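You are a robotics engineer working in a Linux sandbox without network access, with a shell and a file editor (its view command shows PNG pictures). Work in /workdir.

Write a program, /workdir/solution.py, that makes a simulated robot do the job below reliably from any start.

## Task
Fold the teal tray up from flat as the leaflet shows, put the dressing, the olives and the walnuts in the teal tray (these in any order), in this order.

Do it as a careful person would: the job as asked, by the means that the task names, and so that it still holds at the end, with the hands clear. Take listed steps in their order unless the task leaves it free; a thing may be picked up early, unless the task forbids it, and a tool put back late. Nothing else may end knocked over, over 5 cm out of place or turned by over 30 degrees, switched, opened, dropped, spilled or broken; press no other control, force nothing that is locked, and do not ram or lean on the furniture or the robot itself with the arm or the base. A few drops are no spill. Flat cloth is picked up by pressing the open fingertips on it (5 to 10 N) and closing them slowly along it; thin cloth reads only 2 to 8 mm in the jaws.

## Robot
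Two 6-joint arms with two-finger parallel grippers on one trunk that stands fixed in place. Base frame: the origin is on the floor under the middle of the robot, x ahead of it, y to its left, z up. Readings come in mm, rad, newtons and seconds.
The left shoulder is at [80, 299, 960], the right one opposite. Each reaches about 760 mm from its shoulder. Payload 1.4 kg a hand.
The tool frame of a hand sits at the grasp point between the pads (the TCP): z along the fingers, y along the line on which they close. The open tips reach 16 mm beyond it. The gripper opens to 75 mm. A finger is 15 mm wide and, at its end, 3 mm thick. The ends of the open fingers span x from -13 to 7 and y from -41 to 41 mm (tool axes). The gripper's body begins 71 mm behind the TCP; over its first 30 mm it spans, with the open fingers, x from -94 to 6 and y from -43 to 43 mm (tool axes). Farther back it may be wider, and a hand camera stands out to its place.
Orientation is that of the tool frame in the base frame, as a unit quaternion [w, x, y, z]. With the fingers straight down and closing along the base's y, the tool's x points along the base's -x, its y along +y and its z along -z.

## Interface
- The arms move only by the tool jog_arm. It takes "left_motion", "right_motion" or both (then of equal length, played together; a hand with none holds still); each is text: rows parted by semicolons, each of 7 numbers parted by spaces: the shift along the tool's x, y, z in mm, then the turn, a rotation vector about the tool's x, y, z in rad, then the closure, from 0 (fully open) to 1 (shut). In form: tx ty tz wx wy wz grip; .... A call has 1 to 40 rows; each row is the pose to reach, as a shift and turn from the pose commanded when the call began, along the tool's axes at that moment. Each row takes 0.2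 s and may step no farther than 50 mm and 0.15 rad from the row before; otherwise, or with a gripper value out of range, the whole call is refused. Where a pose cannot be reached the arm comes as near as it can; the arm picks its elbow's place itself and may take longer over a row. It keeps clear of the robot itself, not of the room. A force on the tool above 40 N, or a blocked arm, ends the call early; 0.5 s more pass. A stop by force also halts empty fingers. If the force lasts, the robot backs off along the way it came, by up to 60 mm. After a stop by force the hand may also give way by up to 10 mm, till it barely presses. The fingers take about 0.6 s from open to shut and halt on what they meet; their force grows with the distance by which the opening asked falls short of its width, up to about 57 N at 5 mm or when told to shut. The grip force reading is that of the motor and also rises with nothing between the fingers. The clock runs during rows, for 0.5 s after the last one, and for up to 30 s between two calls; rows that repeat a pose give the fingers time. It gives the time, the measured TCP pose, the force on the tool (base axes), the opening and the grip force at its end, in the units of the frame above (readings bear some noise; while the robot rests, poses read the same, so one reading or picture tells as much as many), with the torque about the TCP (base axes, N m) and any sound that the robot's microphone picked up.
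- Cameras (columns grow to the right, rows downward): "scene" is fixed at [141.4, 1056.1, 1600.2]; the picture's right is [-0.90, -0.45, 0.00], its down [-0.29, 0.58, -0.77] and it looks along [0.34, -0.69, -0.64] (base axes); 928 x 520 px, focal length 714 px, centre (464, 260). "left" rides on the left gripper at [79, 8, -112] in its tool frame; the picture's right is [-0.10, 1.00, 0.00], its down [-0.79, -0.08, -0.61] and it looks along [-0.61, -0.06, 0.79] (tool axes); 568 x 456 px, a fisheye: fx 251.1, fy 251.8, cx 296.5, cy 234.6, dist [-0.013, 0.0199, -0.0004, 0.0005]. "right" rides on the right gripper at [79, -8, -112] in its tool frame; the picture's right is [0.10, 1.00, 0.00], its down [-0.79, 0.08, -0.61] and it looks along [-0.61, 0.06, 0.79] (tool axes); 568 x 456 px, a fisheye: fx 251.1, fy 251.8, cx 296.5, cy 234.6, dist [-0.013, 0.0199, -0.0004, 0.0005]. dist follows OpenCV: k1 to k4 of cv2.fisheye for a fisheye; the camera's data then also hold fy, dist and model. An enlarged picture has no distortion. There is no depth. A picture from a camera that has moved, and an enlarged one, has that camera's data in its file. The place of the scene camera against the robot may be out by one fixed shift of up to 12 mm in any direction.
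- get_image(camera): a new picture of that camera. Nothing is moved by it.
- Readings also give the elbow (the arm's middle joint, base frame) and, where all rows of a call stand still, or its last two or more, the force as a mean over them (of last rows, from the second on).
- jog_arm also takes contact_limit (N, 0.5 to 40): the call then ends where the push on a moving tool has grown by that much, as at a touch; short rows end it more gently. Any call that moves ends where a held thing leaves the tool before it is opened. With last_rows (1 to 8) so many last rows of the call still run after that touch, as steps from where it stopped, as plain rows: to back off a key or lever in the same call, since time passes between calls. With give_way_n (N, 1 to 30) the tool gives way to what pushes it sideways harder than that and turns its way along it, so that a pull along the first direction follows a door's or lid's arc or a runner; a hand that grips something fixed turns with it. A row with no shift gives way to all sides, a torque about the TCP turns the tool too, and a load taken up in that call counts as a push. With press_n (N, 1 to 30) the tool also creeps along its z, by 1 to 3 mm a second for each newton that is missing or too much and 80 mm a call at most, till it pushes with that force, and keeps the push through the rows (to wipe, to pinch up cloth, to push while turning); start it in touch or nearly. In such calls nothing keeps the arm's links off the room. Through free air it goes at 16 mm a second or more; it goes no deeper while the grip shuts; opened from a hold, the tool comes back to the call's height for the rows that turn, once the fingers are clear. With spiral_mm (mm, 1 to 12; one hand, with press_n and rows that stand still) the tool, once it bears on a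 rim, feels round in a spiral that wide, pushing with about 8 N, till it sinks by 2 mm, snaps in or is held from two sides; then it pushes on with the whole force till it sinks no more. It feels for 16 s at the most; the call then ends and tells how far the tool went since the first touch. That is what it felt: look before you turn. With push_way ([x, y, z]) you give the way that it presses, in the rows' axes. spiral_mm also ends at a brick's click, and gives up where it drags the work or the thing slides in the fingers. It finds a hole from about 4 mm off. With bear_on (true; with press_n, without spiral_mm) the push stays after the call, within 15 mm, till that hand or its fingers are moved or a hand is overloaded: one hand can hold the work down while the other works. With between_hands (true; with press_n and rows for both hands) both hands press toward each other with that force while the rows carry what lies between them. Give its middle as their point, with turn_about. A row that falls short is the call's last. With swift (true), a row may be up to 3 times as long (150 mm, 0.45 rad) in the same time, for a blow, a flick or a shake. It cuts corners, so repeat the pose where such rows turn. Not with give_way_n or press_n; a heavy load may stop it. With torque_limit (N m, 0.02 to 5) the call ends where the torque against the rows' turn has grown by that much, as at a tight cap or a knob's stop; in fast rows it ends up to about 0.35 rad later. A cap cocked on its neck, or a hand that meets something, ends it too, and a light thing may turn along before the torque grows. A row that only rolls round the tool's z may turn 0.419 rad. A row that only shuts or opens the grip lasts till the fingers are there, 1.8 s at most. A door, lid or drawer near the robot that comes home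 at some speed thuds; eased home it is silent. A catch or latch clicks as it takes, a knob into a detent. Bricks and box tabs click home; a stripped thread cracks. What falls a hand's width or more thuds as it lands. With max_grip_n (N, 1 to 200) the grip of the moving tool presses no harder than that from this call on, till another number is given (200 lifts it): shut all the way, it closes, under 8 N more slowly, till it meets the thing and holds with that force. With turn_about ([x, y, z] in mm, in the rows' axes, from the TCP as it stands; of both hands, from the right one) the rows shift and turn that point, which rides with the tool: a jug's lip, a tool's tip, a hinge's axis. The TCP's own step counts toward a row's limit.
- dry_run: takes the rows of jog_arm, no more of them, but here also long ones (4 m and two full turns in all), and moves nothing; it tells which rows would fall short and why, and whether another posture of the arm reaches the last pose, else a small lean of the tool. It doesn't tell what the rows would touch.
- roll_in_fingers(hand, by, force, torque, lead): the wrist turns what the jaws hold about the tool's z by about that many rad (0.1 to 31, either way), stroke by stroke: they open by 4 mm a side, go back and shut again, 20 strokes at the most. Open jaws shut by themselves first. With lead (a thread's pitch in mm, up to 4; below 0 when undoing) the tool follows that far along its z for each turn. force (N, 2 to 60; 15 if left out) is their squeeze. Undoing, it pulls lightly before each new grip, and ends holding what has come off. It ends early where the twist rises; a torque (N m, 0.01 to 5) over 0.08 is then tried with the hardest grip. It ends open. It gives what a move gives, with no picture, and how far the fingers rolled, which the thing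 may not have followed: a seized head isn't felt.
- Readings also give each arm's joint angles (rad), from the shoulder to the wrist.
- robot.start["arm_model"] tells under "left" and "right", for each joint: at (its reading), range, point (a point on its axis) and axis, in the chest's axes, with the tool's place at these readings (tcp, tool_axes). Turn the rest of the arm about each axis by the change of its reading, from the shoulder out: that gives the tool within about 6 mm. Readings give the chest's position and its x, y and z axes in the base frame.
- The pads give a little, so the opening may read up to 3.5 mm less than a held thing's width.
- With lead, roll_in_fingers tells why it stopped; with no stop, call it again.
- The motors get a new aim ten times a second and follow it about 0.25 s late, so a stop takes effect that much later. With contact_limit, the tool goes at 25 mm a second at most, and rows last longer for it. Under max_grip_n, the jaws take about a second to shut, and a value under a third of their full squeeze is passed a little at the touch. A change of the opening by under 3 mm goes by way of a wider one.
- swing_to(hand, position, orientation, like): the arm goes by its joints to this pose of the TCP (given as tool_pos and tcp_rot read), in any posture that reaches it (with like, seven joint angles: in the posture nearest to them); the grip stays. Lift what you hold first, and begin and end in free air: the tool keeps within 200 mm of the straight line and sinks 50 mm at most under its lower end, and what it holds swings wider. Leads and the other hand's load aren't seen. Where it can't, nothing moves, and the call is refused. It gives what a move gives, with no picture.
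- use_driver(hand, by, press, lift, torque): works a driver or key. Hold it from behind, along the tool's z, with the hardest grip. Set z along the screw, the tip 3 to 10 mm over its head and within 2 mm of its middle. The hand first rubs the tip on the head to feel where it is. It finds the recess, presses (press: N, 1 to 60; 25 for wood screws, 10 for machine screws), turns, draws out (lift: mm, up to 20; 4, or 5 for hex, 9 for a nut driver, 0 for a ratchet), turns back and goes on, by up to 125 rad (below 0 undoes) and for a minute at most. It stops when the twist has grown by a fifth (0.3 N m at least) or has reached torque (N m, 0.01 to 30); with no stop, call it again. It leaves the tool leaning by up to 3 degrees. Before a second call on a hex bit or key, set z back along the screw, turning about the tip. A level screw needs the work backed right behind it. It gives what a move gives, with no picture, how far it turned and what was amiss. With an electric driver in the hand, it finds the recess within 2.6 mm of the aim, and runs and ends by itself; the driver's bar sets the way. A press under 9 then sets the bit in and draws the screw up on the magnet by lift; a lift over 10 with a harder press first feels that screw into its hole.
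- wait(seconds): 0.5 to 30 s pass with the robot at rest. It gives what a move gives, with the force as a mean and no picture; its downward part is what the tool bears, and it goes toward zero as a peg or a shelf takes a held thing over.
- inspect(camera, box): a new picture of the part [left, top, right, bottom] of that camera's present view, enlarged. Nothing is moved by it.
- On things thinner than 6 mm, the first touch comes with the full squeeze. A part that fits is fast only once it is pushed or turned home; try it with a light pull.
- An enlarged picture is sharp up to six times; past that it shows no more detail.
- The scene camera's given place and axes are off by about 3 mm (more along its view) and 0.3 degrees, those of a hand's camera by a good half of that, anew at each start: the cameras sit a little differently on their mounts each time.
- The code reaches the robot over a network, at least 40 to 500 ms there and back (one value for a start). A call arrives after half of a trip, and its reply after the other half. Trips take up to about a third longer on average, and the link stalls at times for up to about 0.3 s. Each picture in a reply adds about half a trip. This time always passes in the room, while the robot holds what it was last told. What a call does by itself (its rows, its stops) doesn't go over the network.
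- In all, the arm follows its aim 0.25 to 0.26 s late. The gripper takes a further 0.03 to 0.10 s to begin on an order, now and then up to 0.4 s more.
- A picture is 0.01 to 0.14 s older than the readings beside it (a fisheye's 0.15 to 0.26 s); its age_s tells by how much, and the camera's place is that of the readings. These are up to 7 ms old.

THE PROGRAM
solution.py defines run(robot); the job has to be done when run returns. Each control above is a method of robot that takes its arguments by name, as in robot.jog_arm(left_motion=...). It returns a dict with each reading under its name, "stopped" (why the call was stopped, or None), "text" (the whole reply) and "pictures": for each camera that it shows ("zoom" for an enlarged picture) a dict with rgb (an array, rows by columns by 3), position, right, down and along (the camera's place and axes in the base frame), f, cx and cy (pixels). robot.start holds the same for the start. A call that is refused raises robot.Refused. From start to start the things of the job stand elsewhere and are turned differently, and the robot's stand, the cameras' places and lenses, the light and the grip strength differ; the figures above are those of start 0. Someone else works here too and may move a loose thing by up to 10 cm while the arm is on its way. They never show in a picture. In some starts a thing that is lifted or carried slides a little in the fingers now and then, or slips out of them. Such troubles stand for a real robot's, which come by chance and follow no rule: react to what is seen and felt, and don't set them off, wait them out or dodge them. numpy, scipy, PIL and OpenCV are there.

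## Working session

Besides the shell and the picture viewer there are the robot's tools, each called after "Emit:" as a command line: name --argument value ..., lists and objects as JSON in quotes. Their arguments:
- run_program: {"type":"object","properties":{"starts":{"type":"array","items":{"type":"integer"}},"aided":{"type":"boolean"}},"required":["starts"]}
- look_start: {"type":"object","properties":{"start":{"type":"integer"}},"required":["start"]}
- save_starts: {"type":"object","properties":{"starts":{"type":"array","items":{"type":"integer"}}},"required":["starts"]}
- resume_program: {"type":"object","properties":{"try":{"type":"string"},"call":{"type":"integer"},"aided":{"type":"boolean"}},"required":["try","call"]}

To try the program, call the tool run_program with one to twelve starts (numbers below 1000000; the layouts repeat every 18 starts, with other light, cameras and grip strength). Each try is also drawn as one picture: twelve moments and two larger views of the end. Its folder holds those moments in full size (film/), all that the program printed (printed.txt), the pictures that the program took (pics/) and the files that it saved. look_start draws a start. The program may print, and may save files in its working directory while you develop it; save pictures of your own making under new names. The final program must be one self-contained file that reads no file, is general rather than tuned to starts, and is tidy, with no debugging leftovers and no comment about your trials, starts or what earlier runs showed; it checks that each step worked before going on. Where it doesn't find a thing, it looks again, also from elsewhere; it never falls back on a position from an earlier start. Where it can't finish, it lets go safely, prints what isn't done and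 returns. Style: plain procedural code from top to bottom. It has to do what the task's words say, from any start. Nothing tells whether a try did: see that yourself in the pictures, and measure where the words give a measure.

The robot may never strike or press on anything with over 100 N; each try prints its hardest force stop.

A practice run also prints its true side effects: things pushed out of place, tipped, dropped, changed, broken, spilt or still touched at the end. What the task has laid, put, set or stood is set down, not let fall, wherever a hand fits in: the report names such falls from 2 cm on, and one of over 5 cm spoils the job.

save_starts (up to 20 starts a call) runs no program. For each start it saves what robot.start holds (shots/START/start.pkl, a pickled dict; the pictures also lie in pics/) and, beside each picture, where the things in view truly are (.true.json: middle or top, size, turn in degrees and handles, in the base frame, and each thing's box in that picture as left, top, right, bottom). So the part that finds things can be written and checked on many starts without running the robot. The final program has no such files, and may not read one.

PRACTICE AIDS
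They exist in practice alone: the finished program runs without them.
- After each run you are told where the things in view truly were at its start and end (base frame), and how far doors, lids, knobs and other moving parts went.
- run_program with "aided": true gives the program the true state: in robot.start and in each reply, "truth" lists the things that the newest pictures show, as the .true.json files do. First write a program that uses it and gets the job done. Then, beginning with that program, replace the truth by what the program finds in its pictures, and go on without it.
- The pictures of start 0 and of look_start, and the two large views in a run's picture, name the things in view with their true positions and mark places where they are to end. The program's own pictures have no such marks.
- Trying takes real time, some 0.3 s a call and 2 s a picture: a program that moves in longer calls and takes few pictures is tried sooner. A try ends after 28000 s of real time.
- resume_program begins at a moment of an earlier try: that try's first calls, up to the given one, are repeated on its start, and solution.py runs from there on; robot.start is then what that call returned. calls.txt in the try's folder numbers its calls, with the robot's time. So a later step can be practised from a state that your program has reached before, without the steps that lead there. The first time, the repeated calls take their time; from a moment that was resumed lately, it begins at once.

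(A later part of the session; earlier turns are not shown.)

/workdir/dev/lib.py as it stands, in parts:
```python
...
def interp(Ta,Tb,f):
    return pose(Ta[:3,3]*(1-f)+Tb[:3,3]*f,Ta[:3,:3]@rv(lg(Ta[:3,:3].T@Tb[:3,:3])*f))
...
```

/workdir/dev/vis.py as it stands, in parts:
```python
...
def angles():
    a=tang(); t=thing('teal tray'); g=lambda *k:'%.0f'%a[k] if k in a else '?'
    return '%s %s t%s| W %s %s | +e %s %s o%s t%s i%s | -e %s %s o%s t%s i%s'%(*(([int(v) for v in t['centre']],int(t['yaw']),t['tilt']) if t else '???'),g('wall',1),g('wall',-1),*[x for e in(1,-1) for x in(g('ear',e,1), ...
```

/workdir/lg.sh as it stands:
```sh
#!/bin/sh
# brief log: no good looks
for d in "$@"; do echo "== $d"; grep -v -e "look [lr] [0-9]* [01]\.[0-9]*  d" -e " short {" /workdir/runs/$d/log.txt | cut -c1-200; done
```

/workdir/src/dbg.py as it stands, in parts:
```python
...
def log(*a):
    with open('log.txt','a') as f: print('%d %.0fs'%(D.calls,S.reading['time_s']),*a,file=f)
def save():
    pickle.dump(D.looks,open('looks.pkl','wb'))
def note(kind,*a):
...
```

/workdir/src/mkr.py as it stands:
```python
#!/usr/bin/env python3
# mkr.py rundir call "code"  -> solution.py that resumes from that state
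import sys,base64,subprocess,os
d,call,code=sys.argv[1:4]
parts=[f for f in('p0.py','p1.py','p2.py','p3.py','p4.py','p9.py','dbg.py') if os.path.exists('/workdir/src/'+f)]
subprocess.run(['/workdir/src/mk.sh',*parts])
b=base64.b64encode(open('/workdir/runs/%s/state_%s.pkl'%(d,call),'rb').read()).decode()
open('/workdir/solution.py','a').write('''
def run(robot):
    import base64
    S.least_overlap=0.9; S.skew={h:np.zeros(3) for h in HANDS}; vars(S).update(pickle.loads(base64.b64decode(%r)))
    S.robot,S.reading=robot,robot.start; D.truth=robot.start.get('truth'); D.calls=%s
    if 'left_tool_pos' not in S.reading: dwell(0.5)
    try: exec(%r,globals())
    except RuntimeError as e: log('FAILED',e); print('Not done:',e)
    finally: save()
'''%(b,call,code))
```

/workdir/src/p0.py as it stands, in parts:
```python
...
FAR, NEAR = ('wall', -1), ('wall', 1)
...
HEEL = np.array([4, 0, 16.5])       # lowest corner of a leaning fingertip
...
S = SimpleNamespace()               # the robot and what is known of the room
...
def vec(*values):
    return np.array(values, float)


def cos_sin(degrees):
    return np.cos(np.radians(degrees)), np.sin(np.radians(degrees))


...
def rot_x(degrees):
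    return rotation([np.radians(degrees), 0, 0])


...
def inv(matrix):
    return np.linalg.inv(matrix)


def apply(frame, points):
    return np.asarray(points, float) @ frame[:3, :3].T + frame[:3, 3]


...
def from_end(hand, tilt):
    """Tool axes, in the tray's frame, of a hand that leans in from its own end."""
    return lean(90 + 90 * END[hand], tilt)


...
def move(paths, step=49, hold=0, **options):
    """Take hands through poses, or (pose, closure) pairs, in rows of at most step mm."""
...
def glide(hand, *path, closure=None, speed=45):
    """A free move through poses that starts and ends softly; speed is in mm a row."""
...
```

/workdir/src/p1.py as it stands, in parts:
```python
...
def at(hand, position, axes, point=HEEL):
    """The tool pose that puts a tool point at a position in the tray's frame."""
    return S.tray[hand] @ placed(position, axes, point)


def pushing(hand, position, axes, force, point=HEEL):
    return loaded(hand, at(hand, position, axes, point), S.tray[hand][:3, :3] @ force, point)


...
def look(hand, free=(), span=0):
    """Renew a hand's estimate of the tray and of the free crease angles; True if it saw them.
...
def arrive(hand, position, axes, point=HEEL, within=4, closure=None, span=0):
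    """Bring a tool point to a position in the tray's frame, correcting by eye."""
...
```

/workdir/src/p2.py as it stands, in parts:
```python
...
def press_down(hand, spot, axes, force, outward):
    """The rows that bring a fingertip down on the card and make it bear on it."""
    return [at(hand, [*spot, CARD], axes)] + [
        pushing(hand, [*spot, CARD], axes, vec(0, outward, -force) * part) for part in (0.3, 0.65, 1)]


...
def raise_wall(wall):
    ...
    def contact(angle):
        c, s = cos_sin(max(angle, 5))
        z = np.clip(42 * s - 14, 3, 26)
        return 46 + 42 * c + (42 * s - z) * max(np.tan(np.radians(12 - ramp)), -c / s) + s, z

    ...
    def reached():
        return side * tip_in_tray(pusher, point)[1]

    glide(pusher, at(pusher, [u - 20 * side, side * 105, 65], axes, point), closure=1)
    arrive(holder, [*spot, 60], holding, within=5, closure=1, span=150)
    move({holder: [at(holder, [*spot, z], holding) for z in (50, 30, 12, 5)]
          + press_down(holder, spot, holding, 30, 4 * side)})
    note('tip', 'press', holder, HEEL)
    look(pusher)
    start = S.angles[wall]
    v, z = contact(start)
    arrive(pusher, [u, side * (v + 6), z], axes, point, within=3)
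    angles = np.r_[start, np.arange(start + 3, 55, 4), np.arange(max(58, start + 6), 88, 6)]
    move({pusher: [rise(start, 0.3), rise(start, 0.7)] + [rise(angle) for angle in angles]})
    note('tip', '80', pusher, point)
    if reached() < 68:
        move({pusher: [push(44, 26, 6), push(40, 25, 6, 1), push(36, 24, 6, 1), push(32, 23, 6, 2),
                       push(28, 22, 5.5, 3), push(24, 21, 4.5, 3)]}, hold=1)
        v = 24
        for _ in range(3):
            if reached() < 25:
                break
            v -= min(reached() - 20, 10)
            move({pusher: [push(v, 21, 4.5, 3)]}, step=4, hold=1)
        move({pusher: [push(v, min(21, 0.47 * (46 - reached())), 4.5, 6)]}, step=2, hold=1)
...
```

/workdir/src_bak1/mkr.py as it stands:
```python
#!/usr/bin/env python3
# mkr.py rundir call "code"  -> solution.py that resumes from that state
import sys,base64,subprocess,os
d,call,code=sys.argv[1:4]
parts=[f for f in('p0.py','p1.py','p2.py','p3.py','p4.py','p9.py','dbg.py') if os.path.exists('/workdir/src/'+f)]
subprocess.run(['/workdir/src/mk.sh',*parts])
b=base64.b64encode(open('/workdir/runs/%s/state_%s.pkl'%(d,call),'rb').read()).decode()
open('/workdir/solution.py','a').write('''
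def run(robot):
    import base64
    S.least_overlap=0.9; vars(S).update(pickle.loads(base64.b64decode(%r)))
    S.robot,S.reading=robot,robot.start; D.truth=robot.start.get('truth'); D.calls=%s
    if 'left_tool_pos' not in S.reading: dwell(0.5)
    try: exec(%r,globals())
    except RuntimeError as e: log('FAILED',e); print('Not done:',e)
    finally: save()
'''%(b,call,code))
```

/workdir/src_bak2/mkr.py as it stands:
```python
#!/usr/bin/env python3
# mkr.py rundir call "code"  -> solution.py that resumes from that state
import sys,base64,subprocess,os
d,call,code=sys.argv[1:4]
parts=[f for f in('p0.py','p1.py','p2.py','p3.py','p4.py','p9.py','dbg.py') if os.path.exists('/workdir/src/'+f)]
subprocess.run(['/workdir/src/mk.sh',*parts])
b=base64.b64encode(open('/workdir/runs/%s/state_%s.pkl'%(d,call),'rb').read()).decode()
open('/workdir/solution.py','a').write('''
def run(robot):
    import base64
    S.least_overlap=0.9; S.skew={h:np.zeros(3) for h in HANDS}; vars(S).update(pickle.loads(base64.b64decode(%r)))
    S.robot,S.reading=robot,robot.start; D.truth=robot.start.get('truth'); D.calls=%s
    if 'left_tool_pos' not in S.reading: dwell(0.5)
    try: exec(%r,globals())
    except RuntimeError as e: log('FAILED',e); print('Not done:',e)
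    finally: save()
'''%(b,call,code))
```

Emit:
resume_program --try "065_start10" --call 58 --aided true

```text
start 10: the program ran to its end; ended at 341 s after 160 calls; force stops 1, the hardest at 40 N; side effects: none; picture: runs/069_start10/film.png
truly, at the start (base frame, mm): teal tray middle [375.0, 18.0, 741.0], turned 94.0 degrees; dressing middle [318.0, -372.0, 796.0], turned 51.0 degrees; teal tray inside top [371.0, 18.0, 742.0], turned 94.0 degrees; olives middle [396.0, -354.0, 790.0], turned 59.0 degrees; walnuts middle [474.0, -336.0, 783.0], turned 67.0 degrees; teal tray back wall middle [308.0, 14.0, 741.0], turned to -0.0 degrees (shut 90.0, open 0.0); teal tray left back ear middle [318.0, -108.0, 741.0], turned to 0.0 degrees (shut 90.0, open 0.0); teal tray right back ear middle [302.0, 136.0, 741.0], turned to 0.0 degrees (shut 90.0, open 0.0); teal tray left outer wall middle [383.0, -108.0, 741.0], turned to 0.0 degrees (shut 90.0, open 0.0); teal tray front wall middle [442.0, 23.0, 741.0], turned to -0.0 degrees (shut 90.0, open 0.0); teal tray right outer wall middle [367.0, 145.0, 741.0], turned to 0.0 degrees (shut 90.0, open 0.0); teal tray left wall top middle [385.0, -132.0, 741.0], turned to -0.0 degrees (shut 90.0, open 0.0); teal tray right wall top middle [365.0, 168.0, 741.0], turned to -0.0 degrees (shut 90.0, open 0.0); teal tray left inner wall middle [386.0, -154.0, 741.0], turned to -0.0 degrees (shut 90.0, open 0.0); teal tray left front ear middle [448.0, -100.0, 741.0], turned to 0.0 degrees (shut 90.0, open 0.0); teal tray right inner wall middle [364.0, 191.0, 741.0], turned to -0.0 degrees (shut 90.0, open 0.0)
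truly, at the end (base frame, mm): teal tray middle [389.0, 147.0, 741.0], turned 112.0 degrees; dressing middle [318.0, -372.0, 796.0], turned 51.0 degrees; teal tray inside top [385.0, 146.0, 742.0], turned 112.0 degrees; olives middle [396.0, -354.0, 790.0], turned 59.0 degrees; walnuts middle [474.0, -336.0, 783.0], turned 67.0 degrees; teal tray right back ear middle [296.0, 242.0, 760.0], turned to -11.9 degrees (shut 90.0, open 0.0); teal tray right front ear middle [391.0, 280.0, 760.0], turned to -16.6 degrees (shut 90.0, open 0.0); teal tray left back ear middle [388.0, 15.0, 760.0], turned to -11.9 degrees (shut 90.0, open 0.0); teal tray right outer wall middle [341.0, 265.0, 741.0], turned to 0.1 degrees (shut 90.0, open 0.0); teal tray back wall middle [346.0, 130.0, 762.0], turned to 88.0 degrees (shut 90.0, open 0.0); teal tray left front ear middle [481.0, 52.0, 760.0], turned to -10.1 degrees (shut 90.0, open 0.0); teal tray front wall middle [432.0, 165.0, 762.0], turned to 89.1 degrees (shut 90.0, open 0.0); teal tray left outer wall middle [436.0, 30.0, 741.0], turned to 0.1 degrees (shut 90.0, open 0.0); teal tray right wall top middle [333.0, 287.0, 741.0], turned to -0.0 degrees (shut 90.0, open 0.0); teal tray left wall top middle [445.0, 8.0, 741.0], turned to -0.1 degrees (shut 90.0, open 0.0); teal tray right inner wall middle [324.0, 308.0, 741.0], turned to -0.0 degrees (shut 90.0, open 0.0)
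truly, parts that move: teal tray back wall turns from 90 (shut) to 0 (open) degrees: -0 at the start, -0.1 to 148.4 on the way, 88 at the end; teal tray left back ear turns from 90 (shut) to 0 (open) degrees: 0 at the start, -27.1 to 0.5 on the way, -11.9 at the end; teal tray right back ear turns from 90 (shut) to 0 (open) degrees: 0 at the start, -27.1 to 0.4 on the way, -11.9 at the end; teal tray left outer wall turns from 90 (shut) to 0 (open) degrees: 0 at the start, 0 to 0.9 on the way, 0.1 at the end; teal tray front wall turns from 90 (shut) to 0 (open) degrees: -0 at the start, -0 to 151.4 on the way, 89.1 at the end; teal tray right outer wall turns from 90 (shut) to 0 (open) degrees: 0 at the start, 0 to 0.9 on the way, 0.1 at the end; teal tray left wall top turns from 90 (shut) to 0 (open) degrees: -0 at the start, -0.1 to -0 on the way, -0.1 at the end; teal tray right wall top turns from 90 (shut) to 0 (open) degrees: -0 at the start, -0 to -0 on the way, -0 at the end
```

```bash
cd /workdir; ./lg.sh $(ls runs | tail -1)
```

```text
== 069_start10
75 108s    push r [-73.  88.   0.] c [-72.  60.  -1.] F [ 2.  5. 16.] g 57.0 (350 140 y96 t0) W 0 1
76 114s   ! ['right hand out of reach, approached as far as the arm can: row 22 (row 22: the arm would meet the other arm; short by 9.0 mm and 0.0 rad)']
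78 118s    top r [-68.   9. 114.] c [-65.  -7. 122.] F [-3.  3.  1.] g 10.0 (375 142 y96 t62) W 62 6
84 128s STEP crease_wall ('wall', -1) est W 29 0 |0 0 o0 t0 i0 |0 0 o0 t0 i0 TRUE (352 140 y96 t0) W 30 1
97 143s    push l [ 80. -83.   8.] c [ 83. -57.   7.] F [ 1. -6.  3.] g 0.0 (352 140 y96 t0) W 33 -0
100 152s    top l [83. -7. 96.] c [83.  6. 99.] F [ 1. -1.  1.] g 0.0 (336 138 y96 t49) W 57 49
106 162s STEP crease_wall ('wall', 1) est W 32 27 |0 0 o0 t0 i0 |0 0 o0 t0 i0 TRUE (350 139 y96 t0) W 34 22
111 169s    press r [-25.  19.  -4.] c [-75.  36. -40.] F [-0.  1. 25.] g 0.0 (351 139 y96 t0) W 34 22
116 174s    80 l [ 57. -46.  25.] c [ 56. -31.  24.] F [ 1. -4.  2.] g 0.0 (351 139 y96 t0) W 93 22
121 188s    top l [ 56. -18.  12.] c [62.  6.  6.] F [ 1. -3.  8.] g 0.0 (350 139 y96 t0) W 151 22 |-36 0 o0 t-0 i-0 |-36 0 o0 t-0 i-0
128 198s STEP raise_wall ('wall', -1) est W 92 24 |-17 0 o0 t0 i0 |0 0 o0 t0 i0 TRUE (351 140 y96 t0) W 90 22 |-17 0 o0 t-0 i-0 |-17 0 o0 t-0 i-0
133 205s    press l [24. -9. -2.] c [ 55.  22. -19.] F [-1. -2. 24.] g 0.0 (351 140 y96 t0) W 90 22 |-17 0 o0 t-0 i-0 |-17 0 o0 t-0 i-0
138 211s    80 r [-58.  67.  18.] c [-55.  33.  36.] F [-6. 15. 10.] g 0.0 (352 141 y96 t0) W 90 46 |-17 0 o0 t-0 i-0 |-17 0 o0 t-0 i-0
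139 213s   ! ['stopped in row 3 (left hand): the force on the tool passed its limit at 40 N (the readings are from after the stop); the commanded pose is now the mea']
143 227s    top r [-72.  22.   0.] c [-67.  10.   5.] F [-9. 11. 15.] g 0.0 (390 151 y113 t0) W 89 15 |-17 0 o1 t-0 i-0 |-17 0 o0 t-0 i-0
150 237s STEP raise_wall ('wall', 1) est W 93 68 |-17 -8 o0 t0 i0 |0 -10 o0 t0 i0 TRUE (388 149 y112 t0) W 89 26 |-17 0 o0 t-0 i-0 |-11 0 o0 t-0 i-0
157 247s    press l [26. -8. -4.] c [ 64.  24. -23.] F [ 3. -2. 26.] g 0.0 (388 149 y112 t0) W 89 26 |-17 0 o0 t-0 i-0 |-11 0 o0 t-0 i-0
158 247s    look r 78 0.85 BAD d18 [-83. 101.  49.] [1. 5.] 
162 251s    look r 73 0.89 BAD d2 [-52.  71.  21.] [1. 5.] 
164 253s    80 r [-56.  29.  40.] c [-56.  28.  39.] F [-1.  1. -0.] g 0.0 (388 149 y112 t0) W 89 21 |-17 0 o0 t-0 i-0 |-11 0 o0 t-0 i-0
168 266s    top r [-64.  20.  11.] c [-64.  20.  10.] F [1. 0. 0.] g 0.0 (388 148 y112 t0) W 89 21 |-17 0 o0 t-0 i-0 |-11 0 o0 t-0 i-0
175 276s STEP raise_wall ('wall', 1) est W 92 21 |-17 -5 o0 t0 i0 |0 -1 o0 t0 i0 TRUE (388 148 y112 t0) W 89 21 |-17 0 o0 t-0 i-0 |-11 0 o0 t-0 i-0
182 285s    press l [ 25. -10.  -3.] c [ 64.  25. -23.] F [ 0. -4. 25.] g 0.0 (388 148 y112 t0) W 89 21 |-17 0 o0 t-0 i-0 |-11 0 o0 t-0 i-0
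189 293s    80 r [-60.  68.  19.] c [-56.  30.  38.] F [-5. 14. 11.] g 0.0 (388 148 y112 t0) W 89 46 |-17 0 o0 t-0 i-0 |-10 0 o0 t-0 i-0
195 302s STEP raise_wall ('wall', 1) est W 92 25 |-17 -4 o0 t0 i0 |0 -1 o0 t0 i0 TRUE (389 148 y112 t0) W 89 25 |-17 0 o0 t-0 i-0 |-10 0 o0 t-0 i-0
202 311s    press l [25. -8. -3.] c [ 64.  24. -23.] F [-1. -3. 22.] g 0.0 (389 148 y112 t0) W 89 25 |-17 0 o0 t-0 i-0 |-10 0 o0 t-0 i-0
207 318s    80 r [-57.  45.  28.] c [-56.  30.  38.] F [-0.  5.  1.] g 0.0 (389 148 y112 t0) W 89 84 |-17 0 o0 t-0 i-0 |-10 0 o0 t-0 i-0
211 330s    top r [-57.  18.  15.] c [-64.  20.   8.] F [-1.  3.  7.] g 0.0 (389 148 y112 t0) W 89 148 |-17 -27 o0 t-0 i-0 |-10 -27 o0 t-0 i-0
218 341s STEP raise_wall ('wall', 1) est W 91 89 |-17 -12 o0 t0 i0 |0 -1 o0 t0 i0 TRUE (389 147 y112 t0) W 89 88 |-17 -12 o0 t-0 i-0 |-10 -12 o0 t-0 i-0
```

```bash
cd /workdir/src; python3 - <<'E'
s=open('p2.py').read()
s=s.replace("""        z = np.clip(42 * s - 14, 3, 26)
""","""        z = np.clip(42 * s - np.interp(angle, (start, start + 15, 85), (17, 8, 14)), 2, 29)
""")
s=s.replace("""    look(pusher)
    start = S.angles[wall]
""","""    look(pusher, [wall], span=45)
    start = min(S.angles[wall], 65)
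""")
s=s.replace("    if reached() < 68:\n","    if reached() < 60:\n")
open('p2.py','w').write(s)
E
python3 mkr.py 069_start10 128 "fold_long_walls()"
```

```text
(no output)
```

Emit:
resume_program --try "069_start10" --call 128 --aided true

```text
start 10: the program ran to its end; ended at 268 s after 49 calls; force stops 0; side effects: none; picture: runs/070_start10/film.png
truly, at the start (base frame, mm): teal tray middle [375.0, 18.0, 741.0], turned 94.0 degrees; dressing middle [318.0, -372.0, 796.0], turned 51.0 degrees; teal tray inside top [371.0, 18.0, 742.0], turned 94.0 degrees; olives middle [396.0, -354.0, 790.0], turned 59.0 degrees; walnuts middle [474.0, -336.0, 783.0], turned 67.0 degrees; teal tray back wall middle [308.0, 14.0, 741.0], turned to -0.0 degrees (shut 90.0, open 0.0); teal tray left back ear middle [318.0, -108.0, 741.0], turned to 0.0 degrees (shut 90.0, open 0.0); teal tray right back ear middle [302.0, 136.0, 741.0], turned to 0.0 degrees (shut 90.0, open 0.0); teal tray left outer wall middle [383.0, -108.0, 741.0], turned to 0.0 degrees (shut 90.0, open 0.0); teal tray front wall middle [442.0, 23.0, 741.0], turned to -0.0 degrees (shut 90.0, open 0.0); teal tray right outer wall middle [367.0, 145.0, 741.0], turned to 0.0 degrees (shut 90.0, open 0.0); teal tray left wall top middle [385.0, -132.0, 741.0], turned to -0.0 degrees (shut 90.0, open 0.0); teal tray right wall top middle [365.0, 168.0, 741.0], turned to -0.0 degrees (shut 90.0, open 0.0); teal tray left inner wall middle [386.0, -154.0, 741.0], turned to -0.0 degrees (shut 90.0, open 0.0); teal tray left front ear middle [448.0, -100.0, 741.0], turned to 0.0 degrees (shut 90.0, open 0.0); teal tray right inner wall middle [364.0, 191.0, 741.0], turned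 to -0.0 degrees (shut 90.0, open 0.0)
truly, at the end (base frame, mm): teal tray middle [351.0, 140.0, 741.0], turned 96.0 degrees; dressing middle [318.0, -372.0, 796.0], turned 51.0 degrees; teal tray inside top [347.0, 139.0, 742.0], turned 96.0 degrees; olives middle [396.0, -354.0, 790.0], turned 59.0 degrees; walnuts middle [474.0, -336.0, 783.0], turned 67.0 degrees; teal tray right back ear middle [288.0, 256.0, 760.0], turned to -11.3 degrees (shut 90.0, open 0.0); teal tray right front ear middle [389.0, 266.0, 760.0], turned to -16.6 degrees (shut 90.0, open 0.0); teal tray left back ear middle [314.0, 13.0, 760.0], turned to -11.3 degrees (shut 90.0, open 0.0); teal tray right outer wall middle [337.0, 266.0, 741.0], turned to 0.0 degrees (shut 90.0, open 0.0); teal tray left front ear middle [416.0, 24.0, 760.0], turned to -16.6 degrees (shut 90.0, open 0.0); teal tray back wall middle [305.0, 135.0, 762.0], turned to 87.8 degrees (shut 90.0, open 0.0); teal tray front wall middle [397.0, 145.0, 762.0], turned to 89.6 degrees (shut 90.0, open 0.0); teal tray left outer wall middle [365.0, 14.0, 741.0], turned to 0.0 degrees (shut 90.0, open 0.0); teal tray right wall top middle [335.0, 289.0, 741.0], turned to -0.0 degrees (shut 90.0, open 0.0); teal tray left wall top middle [368.0, -10.0, 741.0], turned to -0.0 degrees (shut 90.0, open 0.0); teal tray right inner wall middle [332.0, 312.0, 741.0], turned to -0.0 degrees (shut 90.0, open 0.0)
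truly, parts that move: teal tray back wall turns from 90 (shut) to 0 (open) degrees: -0 at the start, -0.1 to 148.1 on the way, 87.8 at the end; teal tray left back ear turns from 90 (shut) to 0 (open) degrees: 0 at the start, -26.2 to 0.5 on the way, -11.3 at the end; teal tray right back ear turns from 90 (shut) to 0 (open) degrees: 0 at the start, -26.2 to 0.4 on the way, -11.3 at the end; teal tray left outer wall turns from 90 (shut) to 0 (open) degrees: 0 at the start, 0 to 0.9 on the way, 0 at the end; teal tray front wall turns from 90 (shut) to 0 (open) degrees: -0 at the start, -0 to 151.4 on the way, 89.6 at the end; teal tray right outer wall turns from 90 (shut) to 0 (open) degrees: 0 at the start, 0 to 0.9 on the way, 0 at the end; teal tray left wall top turns from 90 (shut) to 0 (open) degrees: -0 at the start, -0 to -0 on the way, -0 at the end; teal tray right wall top turns from 90 (shut) to 0 (open) degrees: -0 at the start, -0 to -0 on the way, -0 at the end
```

```bash
cd /workdir; cat runs/$(ls runs | tail -1)/log.txt | cut -c1-170
```

```text
130 200s    look l 162 0.99  d1 [69.  1. 86.] [-1. -0.] 
132 202s    look r 145 0.95  d4 [-65.   3.  85.] [2. 6.] 
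135 206s    look l 134 0.99  d4 [ 26. -17.  59.] [-1. -0.] 
137 208s    look l 129 0.99  d2 [ 20. -18.  59.] [-1. -0.] 
139 210s    press l [23. -8. -1.] c [ 55.  22. -19.] F [-1. -4. 23.] g 0.0 (351 140 y96 t0) W 90 22 |-17 0 o0 t-0 i-0 |-17 0 o0 t-0 i-0
140 210s    look r 83 0.96  d5 [-78. 106.  59.] [1. 5.] w+=22/22
142 213s    look r 78 0.96  d2 [-57.  88.   2.] [0. 5.] 
144 214s    look r 76 0.95  d2 [-56.  87.   2.] [1. 5.] 
146 216s    look r 76 0.89 BAD d6 [-57.  94.   3.] [0. 4.] 
148 218s    look r 76 0.89 BAD d6 [-57.  94.   3.] [0. 4.] 
150 222s    80 r [-58.  69.  16.] c [-55.  33.  38.] F [-7. 12.  7.] g 0.0 (351 141 y96 t0) W 90 42 |-17 0 o0 t-0 i-0 |-17 0 o0 t-0 i-0
156 231s    look l 165 0.98  d4 [65.  4. 85.] [-1. -0.] w-=93/90 w+=24/26 e++=-5/0 e-+=-1/0
156 231s STEP raise_wall ('wall', 1) est W 93 24 |-17 -5 o0 t0 i0 |0 -1 o0 t0 i0 TRUE (351 140 y96 t0) W 90 26 |-17 0 o0 t-0 i-0 |-17 0 o0 t-0 i-0
159 235s    look l 128 0.99  d2 [ 24. -18.  61.] [-0. -1.] 
161 238s    press l [23. -9. -3.] c [ 55.  21. -18.] F [ 1. -3. 25.] g 0.0 (351 140 y96 t0) W 90 26 |-17 0 o0 t-0 i-0 |-17 0 o0 t-0 i-0
162 238s    look r 82 0.97  d3 [-74. 116.  58.] [0. 4.] w+=26/26
164 241s    look r 80 0.96  d3 [-54.  91.   2.] [1. 5.] 
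166 244s    80 r [-56.  44.  30.] c [-55.  33.  38.] F [-0.  4.  2.] g 0.0 (351 140 y96 t0) W 90 86 |-17 0 o0 t-0 i-0 |-17 0 o0 t-0 i-0
170 257s    top r [-57.  16.  16.] c [-67.  20.   6.] F [-1.  4.  8.] g 0.0 (351 140 y96 t0) W 90 148 |-17 -26 o0 t-0 i-0 |-17 -26 o0 t-0 i-0
177 267s    look l 133 0.96  d3 [64.  2. 85.] [-0. -1.] w-=92/90 w+=88/88 e++=-11/-11 e-+=-1/-11
177 267s STEP raise_wall ('wall', 1) est W 92 88 |-17 -11 o0 t0 i0 |0 -1 o0 t0 i0 TRUE (351 140 y96 t0) W 90 88 |-17 -11 o0 t-0 i-0 |-17 -11 o0 t-0 i-0
```

```bash
cd /workdir; cat > pic.py <<'E'
import sys,glob
from PIL import Image
run=sys.argv[1]; fs=sorted(f for f in glob.glob('/workdir/runs/'+run+'/pics/*.png') if not f.split('/')[-1].startswith('000'))
calls=[l.split() for l in open('/workdir/runs/'+run+'/calls.txt') if l[0].isdigit() and l.split()[-1] in('get_image','inspect')]
calls=[int(c[0]) for c in calls][-len(fs):]
ims=[Image.open(fs[calls.index(int(c))]) for c in sys.argv[2:]]
n=min(3,len(ims)); o=Image.new('RGB',(568*n,456*((len(ims)+n-1)//n)))
for i,m in enumerate(ims): o.paste(m,((i%n)*568,(i//n)*456))
o.save('/tmp/v.png')
E
python3 pic.py 070_start10 144 146 150 164 166 170; ls runs/070_start10/film; grep -n . runs/070_start10/calls.txt | sed -n '140,152p'
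```

```text
00_90s.png
01_103s.png
02_108s.png
03_127s.png
04_143s.png
05_160s.png
06_169s.png
07_188s.png
08_210s.png
09_235s.png
10_250s.png
11_268s.png
140:140 210.7 s get_image
141:141 212.8 s jog_arm
142:142 212.9 s get_image
143:143 214.5 s jog_arm
144:144 214.7 s get_image
145:145 216.3 s jog_arm
146:146 216.4 s get_image
147:147 218.1 s jog_arm
148:148 218.2 s get_image
149:149 222.2 s jog_arm
150:150 222.4 s get_image
151:151 223.9 s jog_arm
152:152 226.0 s jog_arm
```

View /tmp/v.png

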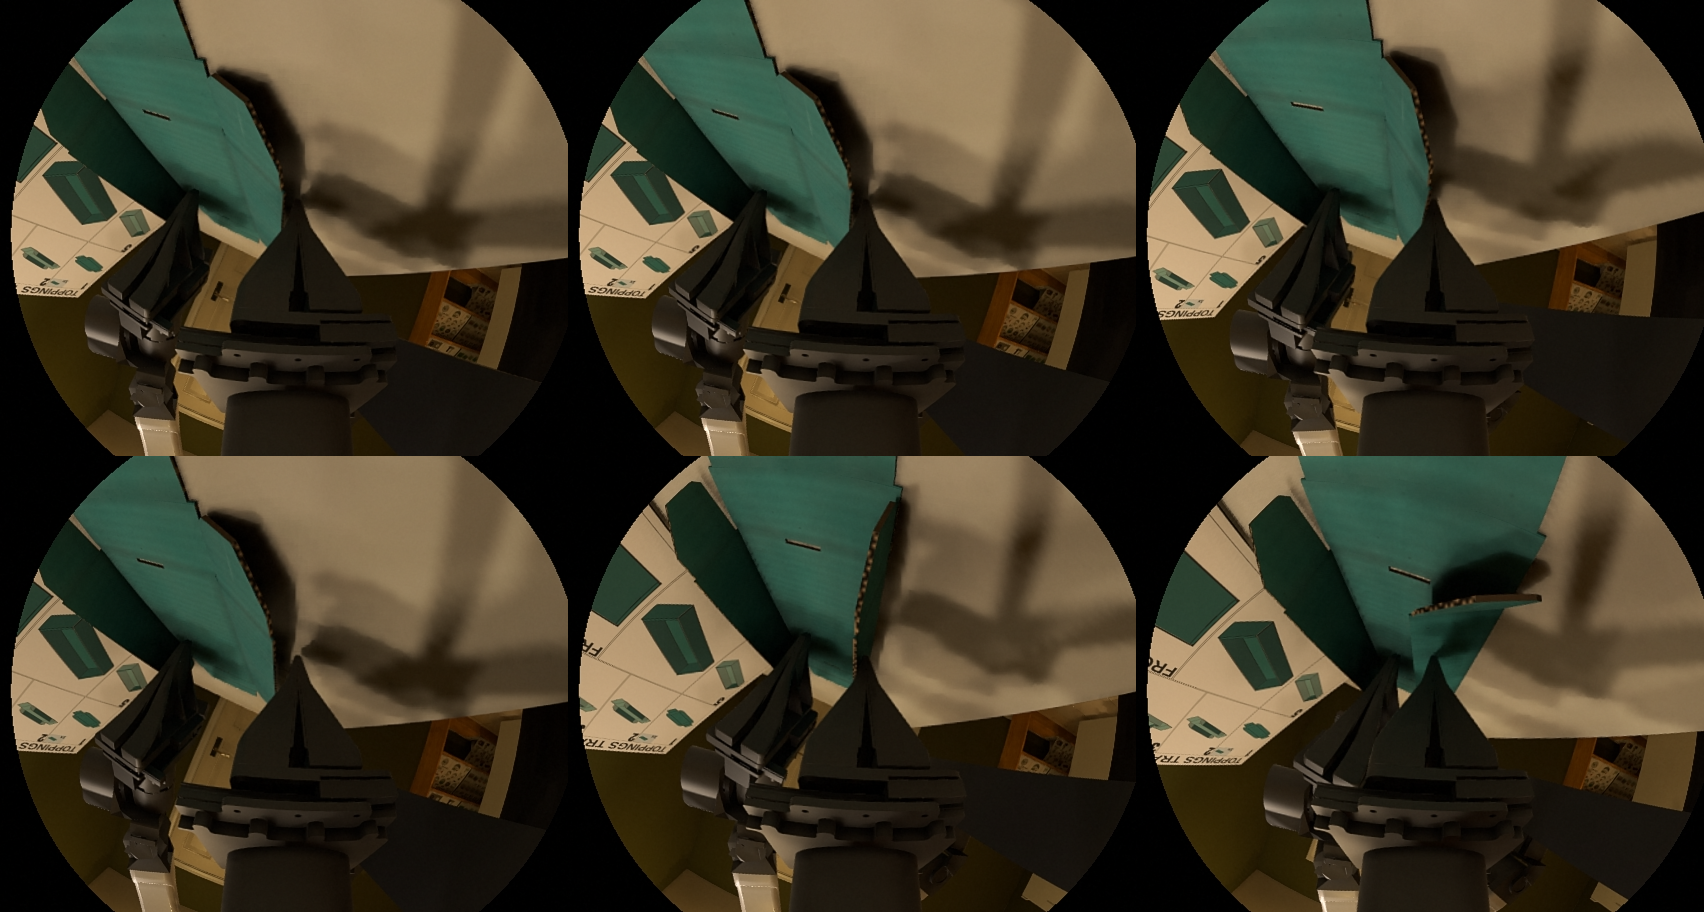

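```bash
cd /workdir/src; cat > x1.py <<'E'
wall=NEAR; side=1; pusher,holder='right','left'
ramp, u, spot = 20, -55, (20, -16)
axes, holding = rot_x(-ramp) @ from_end(pusher, 40), from_end(holder, 39)
point = HEEL + [0, -2.2 * side * np.sign(axes[1, 1]), 0]
def push(v, z, inward, down=0): return pushing(pusher, [u, side * v, z], axes, vec(0, -side * inward, -down), point)
def contact(angle):
    c, s = cos_sin(max(angle, 5))
    z = np.clip(42 * s - np.interp(angle, (start, start + 15, 85), (17, 8, 14)), 2, 29)
    return 46 + 42 * c + (42 * s - z) * max(np.tan(np.radians(12 - ramp)), -c / s) + s, z
def rise(angle, share=1): return push(*contact(angle), share * min(9, (2.4 + angle / 55) / cos_sin(max(angle, 5))[1] + 2))
glide(pusher, at(pusher, [u - 20 * side, side * 105, 65], axes, point), closure=1)
arrive(holder, [*spot, 60], holding, within=5, closure=1, span=150)
move({holder: [at(holder, [*spot, z], holding) for z in (50, 30, 12, 5)] + press_down(holder, spot, holding, 30, 4 * side)})
look(pusher, [wall], span=45)
start = min(S.angles[wall], 65)
v, z = contact(start)
arrive(pusher, [u, side * (v + 6), z], axes, point, within=3)
for F in np.eye(3): log('C',F,apply(inv(S.tray[pusher])@pushing(pusher,[u,70,20],axes,10*F,point),point)-[u,70,20])
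note('tip','0',pusher,point)
for a,sh in [(start,.3),(start,.7)]+[(a,1) for a in (start,start+4,start+8,start+14,start+20,50,58,66,76,85)]:
    move({pusher:[rise(a,sh)]}); note('tip','%d %s'%(a,np.round(contact(a))),pusher,point)
E
python3 mkr.py 069_start10 128 "$(cat x1.py)"
```

```text
(no output)
```

Emit:
resume_program --try "069_start10" --call 128 --aided true

```text
start 10: the program ran to its end; ended at 223 s after 34 calls; force stops 0; side effects: topping tray is still touched; topping tray back is still touched; picture: runs/071_start10/film.png
truly, at the start (base frame, mm): teal tray middle [375.0, 18.0, 741.0], turned 94.0 degrees; dressing middle [318.0, -372.0, 796.0], turned 51.0 degrees; teal tray inside top [371.0, 18.0, 742.0], turned 94.0 degrees; olives middle [396.0, -354.0, 790.0], turned 59.0 degrees; walnuts middle [474.0, -336.0, 783.0], turned 67.0 degrees; teal tray back wall middle [308.0, 14.0, 741.0], turned to -0.0 degrees (shut 90.0, open 0.0); teal tray left back ear middle [318.0, -108.0, 741.0], turned to 0.0 degrees (shut 90.0, open 0.0); teal tray right back ear middle [302.0, 136.0, 741.0], turned to 0.0 degrees (shut 90.0, open 0.0); teal tray left outer wall middle [383.0, -108.0, 741.0], turned to 0.0 degrees (shut 90.0, open 0.0); teal tray front wall middle [442.0, 23.0, 741.0], turned to -0.0 degrees (shut 90.0, open 0.0); teal tray right outer wall middle [367.0, 145.0, 741.0], turned to 0.0 degrees (shut 90.0, open 0.0); teal tray left wall top middle [385.0, -132.0, 741.0], turned to -0.0 degrees (shut 90.0, open 0.0); teal tray right wall top middle [365.0, 168.0, 741.0], turned to -0.0 degrees (shut 90.0, open 0.0); teal tray left inner wall middle [386.0, -154.0, 741.0], turned to -0.0 degrees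 (shut 90.0, open 0.0); teal tray left front ear middle [448.0, -100.0, 741.0], turned to 0.0 degrees (shut 90.0, open 0.0); teal tray right inner wall middle [364.0, 191.0, 741.0], turned to -0.0 degrees (shut 90.0, open 0.0)
truly, at the end (base frame, mm): teal tray middle [351.0, 141.0, 741.0], turned 96.0 degrees; dressing middle [318.0, -372.0, 796.0], turned 51.0 degrees; teal tray inside top [347.0, 140.0, 742.0], turned 96.0 degrees; olives middle [396.0, -354.0, 790.0], turned 59.0 degrees; walnuts middle [474.0, -336.0, 783.0], turned 67.0 degrees; teal tray front wall middle [397.0, 146.0, 762.0], turned to 89.6 degrees (shut 90.0, open 0.0); teal tray left back ear middle [316.0, 14.0, 760.0], turned to 0.4 degrees (shut 90.0, open 0.0); teal tray back wall middle [303.0, 135.0, 762.0], turned to 81.4 degrees (shut 90.0, open 0.0); teal tray left outer wall middle [365.0, 15.0, 741.0], turned to 0.4 degrees (shut 90.0, open 0.0); teal tray right front ear middle [389.0, 267.0, 760.0], turned to -16.7 degrees (shut 90.0, open 0.0); teal tray right outer wall middle [338.0, 267.0, 741.0], turned to 0.8 degrees (shut 90.0, open 0.0); teal tray left wall top middle [368.0, -9.0, 741.0], turned to -0.0 degrees (shut 90.0, open 0.0); teal tray right back ear middle [290.0, 257.0, 760.0], turned to 0.4 degrees (shut 90.0, open 0.0); teal tray right wall top middle [335.0, 290.0, 742.0], turned to -0.0 degrees (shut 90.0, open 0.0); teal tray left front ear middle [416.0, 25.0, 760.0], turned to -16.7 degrees (shut 90.0, open 0.0); teal tray left inner wall middle [370.0, -31.0, 741.0], turned to -0.0 degrees (shut 90.0, open 0.0)
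truly, parts that move: teal tray back wall turns from 90 (shut) to 0 (open) degrees: -0 at the start, -0 to 81.4 on the way, 81.4 at the end; teal tray left back ear turns from 90 (shut) to 0 (open) degrees: 0 at the start, 0 to 0.4 on the way, 0.4 at the end; teal tray right back ear turns from 90 (shut) to 0 (open) degrees: 0 at the start, 0 to 0.4 on the way, 0.4 at the end; teal tray left outer wall turns from 90 (shut) to 0 (open) degrees: 0 at the start, 0 to 0.4 on the way, 0.4 at the end; teal tray front wall turns from 90 (shut) to 0 (open) degrees: -0 at the start, -0 to 89.7 on the way, 89.6 at the end; teal tray right outer wall turns from 90 (shut) to 0 (open) degrees: 0 at the start, 0 to 0.8 on the way, 0.8 at the end; teal tray left wall top turns from 90 (shut) to 0 (open) degrees: -0 at the start, -0 to -0 on the way, -0 at the end; teal tray right wall top turns from 90 (shut) to 0 (open) degrees: -0 at the start, -0 to -0 on the way, -0 at the end
```

```bash
cd /workdir; cat runs/$(ls runs | tail -1)/log.txt | cut -c1-130
```

```text
131 202s    look l 133 0.99  d3 [ 24. -16.  59.] [-1. -0.] 
133 205s    look r 89 0.96  d4 [-72. 108.  56.] [2. 6.] w+=21/22
135 207s    look r 79 0.96  d2 [-55.  89.   4.] [0. 4.] 
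137 208s    look r 78 0.96  d2 [-57.  91.   1.] [0. 4.] 
137 208s C [1. 0. 0.] [28.  1. 22.]
137 208s C [0. 1. 0.] [ -2.  30. -14.]
137 208s C [0. 0. 1.] [ 19. -15.  25.]
138 208s    0 r [-57.  89.   2.] c [-57.  89.   2.] F [-4.  2.  5.] g 0.0 (351 140 y96 t0) W 90 22 |-17 0 o0 t-0 i-0 |-17 0 o0 t-0
140 210s    20 [84.  2.] r [-59.  86.   1.] c [-55.  76.   6.] F [-12.  11.  18.] g 0.0 (351 140 y96 t0) W 90 22 |-17 0 o0 t-0 i-0
142 211s    20 [84.  2.] r [-59.  85.   2.] c [-55.  66.  12.] F [-8. 11. 13.] g 0.0 (351 140 y96 t0) W 90 22 |-17 0 o0 t-0 i-0 |-
144 212s    20 [84.  2.] r [-59.  78.   4.] c [-56.  58.  16.] F [-2.  7.  3.] g 0.0 (351 141 y96 t0) W 90 20 |-17 0 o1 t-0 i-0 |-
146 213s    24 [82.  3.] r [-59.  77.   4.] c [-56.  57.  17.] F [-3.  8.  3.] g 0.0 (351 141 y96 t0) W 90 20 |-17 0 o1 t-0 i-0 |-
148 214s    28 [82.  8.] r [-59.  77.   7.] c [-56.  58.  21.] F [-1.  5.  1.] g 0.0 (351 141 y96 t0) W 90 26 |-17 0 o1 t-0 i-0 |-
150 215s    34 [80. 15.] r [-59.  71.  17.] c [-55.  59.  27.] F [-0.  4. -2.] g 0.0 (351 141 y96 t0) W 90 40 |-17 0 o1 t-0 i-0 |-
152 217s    40 [77. 19.] r [-59.  69.  19.] c [-55.  58.  30.] F [-2.  4. -2.] g 0.0 (351 141 y96 t0) W 90 44 |-17 0 o1 t-0 i-0 |-
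154 218s    50 [72. 22.] r [-59.  66.  22.] c [-55.  54.  33.] F [ 2.  1. -4.] g 0.0 (351 141 y96 t0) W 90 51 |-17 0 o1 t-0 i-0 |-
156 219s    58 [68. 25.] r [-60.  65.  22.] c [-55.  50.  35.] F [-1.  5.  0.] g 0.0 (351 141 y96 t0) W 90 51 |-17 0 o1 t-0 i-0 |-
158 220s    66 [62. 27.] r [-60.  60.  25.] c [-55.  45.  36.] F [-2.  5.  3.] g 0.0 (351 141 y96 t0) W 90 59 |-17 0 o1 t-0 i-0 |-
160 221s    76 [55. 28.] r [-59.  51.  29.] c [-55.  38.  38.] F [-3.  6.  4.] g 0.0 (351 141 y96 t0) W 90 74 |-17 0 o1 t-0 i-0 |-
162 222s    85 [49. 28.] r [-59.  44.  29.] c [-55.  32.  38.] F [-2.  5.  1.] g 0.0 (351 141 y96 t0) W 90 81 |-17 0 o1 t-0 i-0 |-
```

```bash
cd /workdir/src; python3 - <<'E'
s=open('p2.py').read()
s=s.replace("""        z = np.clip(42 * s - np.interp(angle, (start, start + 15, 85), (17, 8, 14)), 2, 29)
""","""        z = max(42 * s - np.interp(angle, (start, start + 15, 70, 85), (15, 10, 10, 14)), 4)
""")
s=s.replace("""    def rise(angle, share=1):
        return push(*contact(angle), share * min(9, (2.4 + angle / 55) / cos_sin(max(angle, 5))[1] + 2))

""","")
s=s.replace("""    angles = np.r_[start, np.arange(start + 3, 55, 4), np.arange(max(58, start + 6), 88, 6)]
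    move({pusher: [rise(start, 0.3), rise(start, 0.7)] + [rise(angle) for angle in angles]})
""","""    move({pusher: [push(v, z, force) for force in (2, 4, 6)]
          + [push(*contact(angle), 8.5) for angle in np.arange(start, 86, 3)]})
""")
open('p2.py','w').write(s)
E
python3 mkr.py 069_start10 128 "fold_long_walls()"
```

```text
(no output)
```

Emit:
resume_program --try "069_start10" --call 128 --aided true

```text
start 10: the program ran to its end; ended at 244 s after 29 calls; force stops 0; side effects: none; picture: runs/072_start10/film.png
truly, at the start (base frame, mm): teal tray middle [375.0, 18.0, 741.0], turned 94.0 degrees; dressing middle [318.0, -372.0, 796.0], turned 51.0 degrees; teal tray inside top [371.0, 18.0, 742.0], turned 94.0 degrees; olives middle [396.0, -354.0, 790.0], turned 59.0 degrees; walnuts middle [474.0, -336.0, 783.0], turned 67.0 degrees; teal tray back wall middle [308.0, 14.0, 741.0], turned to -0.0 degrees (shut 90.0, open 0.0); teal tray left back ear middle [318.0, -108.0, 741.0], turned to 0.0 degrees (shut 90.0, open 0.0); teal tray right back ear middle [302.0, 136.0, 741.0], turned to 0.0 degrees (shut 90.0, open 0.0); teal tray left outer wall middle [383.0, -108.0, 741.0], turned to 0.0 degrees (shut 90.0, open 0.0); teal tray front wall middle [442.0, 23.0, 741.0], turned to -0.0 degrees (shut 90.0, open 0.0); teal tray right outer wall middle [367.0, 145.0, 741.0], turned to 0.0 degrees (shut 90.0, open 0.0); teal tray left wall top middle [385.0, -132.0, 741.0], turned to -0.0 degrees (shut 90.0, open 0.0); teal tray right wall top middle [365.0, 168.0, 741.0], turned to -0.0 degrees (shut 90.0, open 0.0); teal tray left inner wall middle [386.0, -154.0, 741.0], turned to -0.0 degrees (shut 90.0, open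 0.0); teal tray left front ear middle [448.0, -100.0, 741.0], turned to 0.0 degrees (shut 90.0, open 0.0); teal tray right inner wall middle [364.0, 191.0, 741.0], turned to -0.0 degrees (shut 90.0, open 0.0)
truly, at the end (base frame, mm): teal tray middle [351.0, 140.0, 741.0], turned 96.0 degrees; dressing middle [318.0, -372.0, 796.0], turned 51.0 degrees; teal tray inside top [347.0, 139.0, 742.0], turned 96.0 degrees; olives middle [396.0, -354.0, 790.0], turned 59.0 degrees; walnuts middle [474.0, -336.0, 783.0], turned 67.0 degrees; teal tray right back ear middle [286.0, 255.0, 760.0], turned to -19.2 degrees (shut 90.0, open 0.0); teal tray right front ear middle [390.0, 266.0, 760.0], turned to -16.7 degrees (shut 90.0, open 0.0); teal tray left back ear middle [312.0, 14.0, 760.0], turned to -19.2 degrees (shut 90.0, open 0.0); teal tray right outer wall middle [338.0, 266.0, 741.0], turned to 0.0 degrees (shut 90.0, open 0.0); teal tray back wall middle [306.0, 135.0, 762.0], turned to 90.3 degrees (shut 90.0, open 0.0); teal tray front wall middle [397.0, 145.0, 762.0], turned to 89.6 degrees (shut 90.0, open 0.0); teal tray left front ear middle [415.0, 24.0, 760.0], turned to -16.7 degrees (shut 90.0, open 0.0); teal tray left outer wall middle [365.0, 14.0, 741.0], turned to 0.0 degrees (shut 90.0, open 0.0); teal tray right wall top middle [335.0, 289.0, 741.0], turned to -0.0 degrees (shut 90.0, open 0.0); teal tray left wall top middle [367.0, -10.0, 741.0], turned to -0.0 degrees (shut 90.0, open 0.0); teal tray right inner wall middle [333.0, 312.0, 741.0], turned to -0.0 degrees (shut 90.0, open 0.0)
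truly, parts that move: teal tray back wall turns from 90 (shut) to 0 (open) degrees: -0 at the start, -0 to 152.3 on the way, 90.3 at the end; teal tray left back ear turns from 90 (shut) to 0 (open) degrees: 0 at the start, -40.9 to 0.4 on the way, -19.2 at the end; teal tray right back ear turns from 90 (shut) to 0 (open) degrees: 0 at the start, -40.9 to 0.4 on the way, -19.2 at the end; teal tray left outer wall turns from 90 (shut) to 0 (open) degrees: 0 at the start, 0 to 0.1 on the way, 0 at the end; teal tray front wall turns from 90 (shut) to 0 (open) degrees: -0 at the start, -0 to 89.7 on the way, 89.6 at the end; teal tray right outer wall turns from 90 (shut) to 0 (open) degrees: 0 at the start, 0 to 0.1 on the way, 0 at the end; teal tray left wall top turns from 90 (shut) to 0 (open) degrees: -0 at the start, -0 to -0 on the way, -0 at the end; teal tray right wall top turns from 90 (shut) to 0 (open) degrees: -0 at the start, -0 to -0 on the way, -0 at the end
```

```bash
cd /workdir; cat runs/$(ls runs | tail -1)/log.txt | cut -c1-130
```

```text
130 200s    look l 164 0.99  d1 [69.  1. 85.] [-1. -0.] 
132 202s    look r 145 0.95  d4 [-65.   3.  85.] [2. 6.] 
135 206s    look l 133 0.99  d4 [ 25. -18.  60.] [-1. -0.] 
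137 208s    look l 130 0.99  d1 [ 20. -17.  60.] [-1. -0.] 
139 210s    press l [23. -9. -1.] c [ 55.  22. -19.] F [-1. -3. 23.] g 0.0 (351 140 y96 t0) W 90 22 |-17 0 o0 t-0 i-0 |-17 0 o0 t-
140 210s    look r 81 0.96  d6 [-78. 106.  59.] [1. 5.] w+=22/22
142 213s    look r 76 0.96  d2 [-54.  88.   5.] [0. 5.] 
144 214s    look r 77 0.96  d2 [-56.  90.   3.] [1. 5.] 
146 220s    80 r [-59.  38.  32.] c [-56.  24.  43.] F [-3.  5.  2.] g 0.0 (351 140 y96 t0) W 90 97 |-17 0 o0 t-0 i-0 |-17 0 o0 t-
150 233s    top r [-57.  18.  15.] c [-67.  20.   5.] F [-2.  3.  8.] g 0.0 (351 141 y96 t0) W 90 152 |-17 -41 o0 t-0 i-0 |-17 -41
157 243s    look l 135 0.96  d4 [66.  3. 84.] [-1. -0.] w-=92/90 w+=90/90 e++=-19/-19 e-+=0/-19
157 243s STEP raise_wall ('wall', 1) est W 92 90 |-17 -19 o0 t0 i0 |0 0 o0 t0 i0 TRUE (351 140 y96 t0) W 90 90 |-17 -19 o0 t-0 i-0
```

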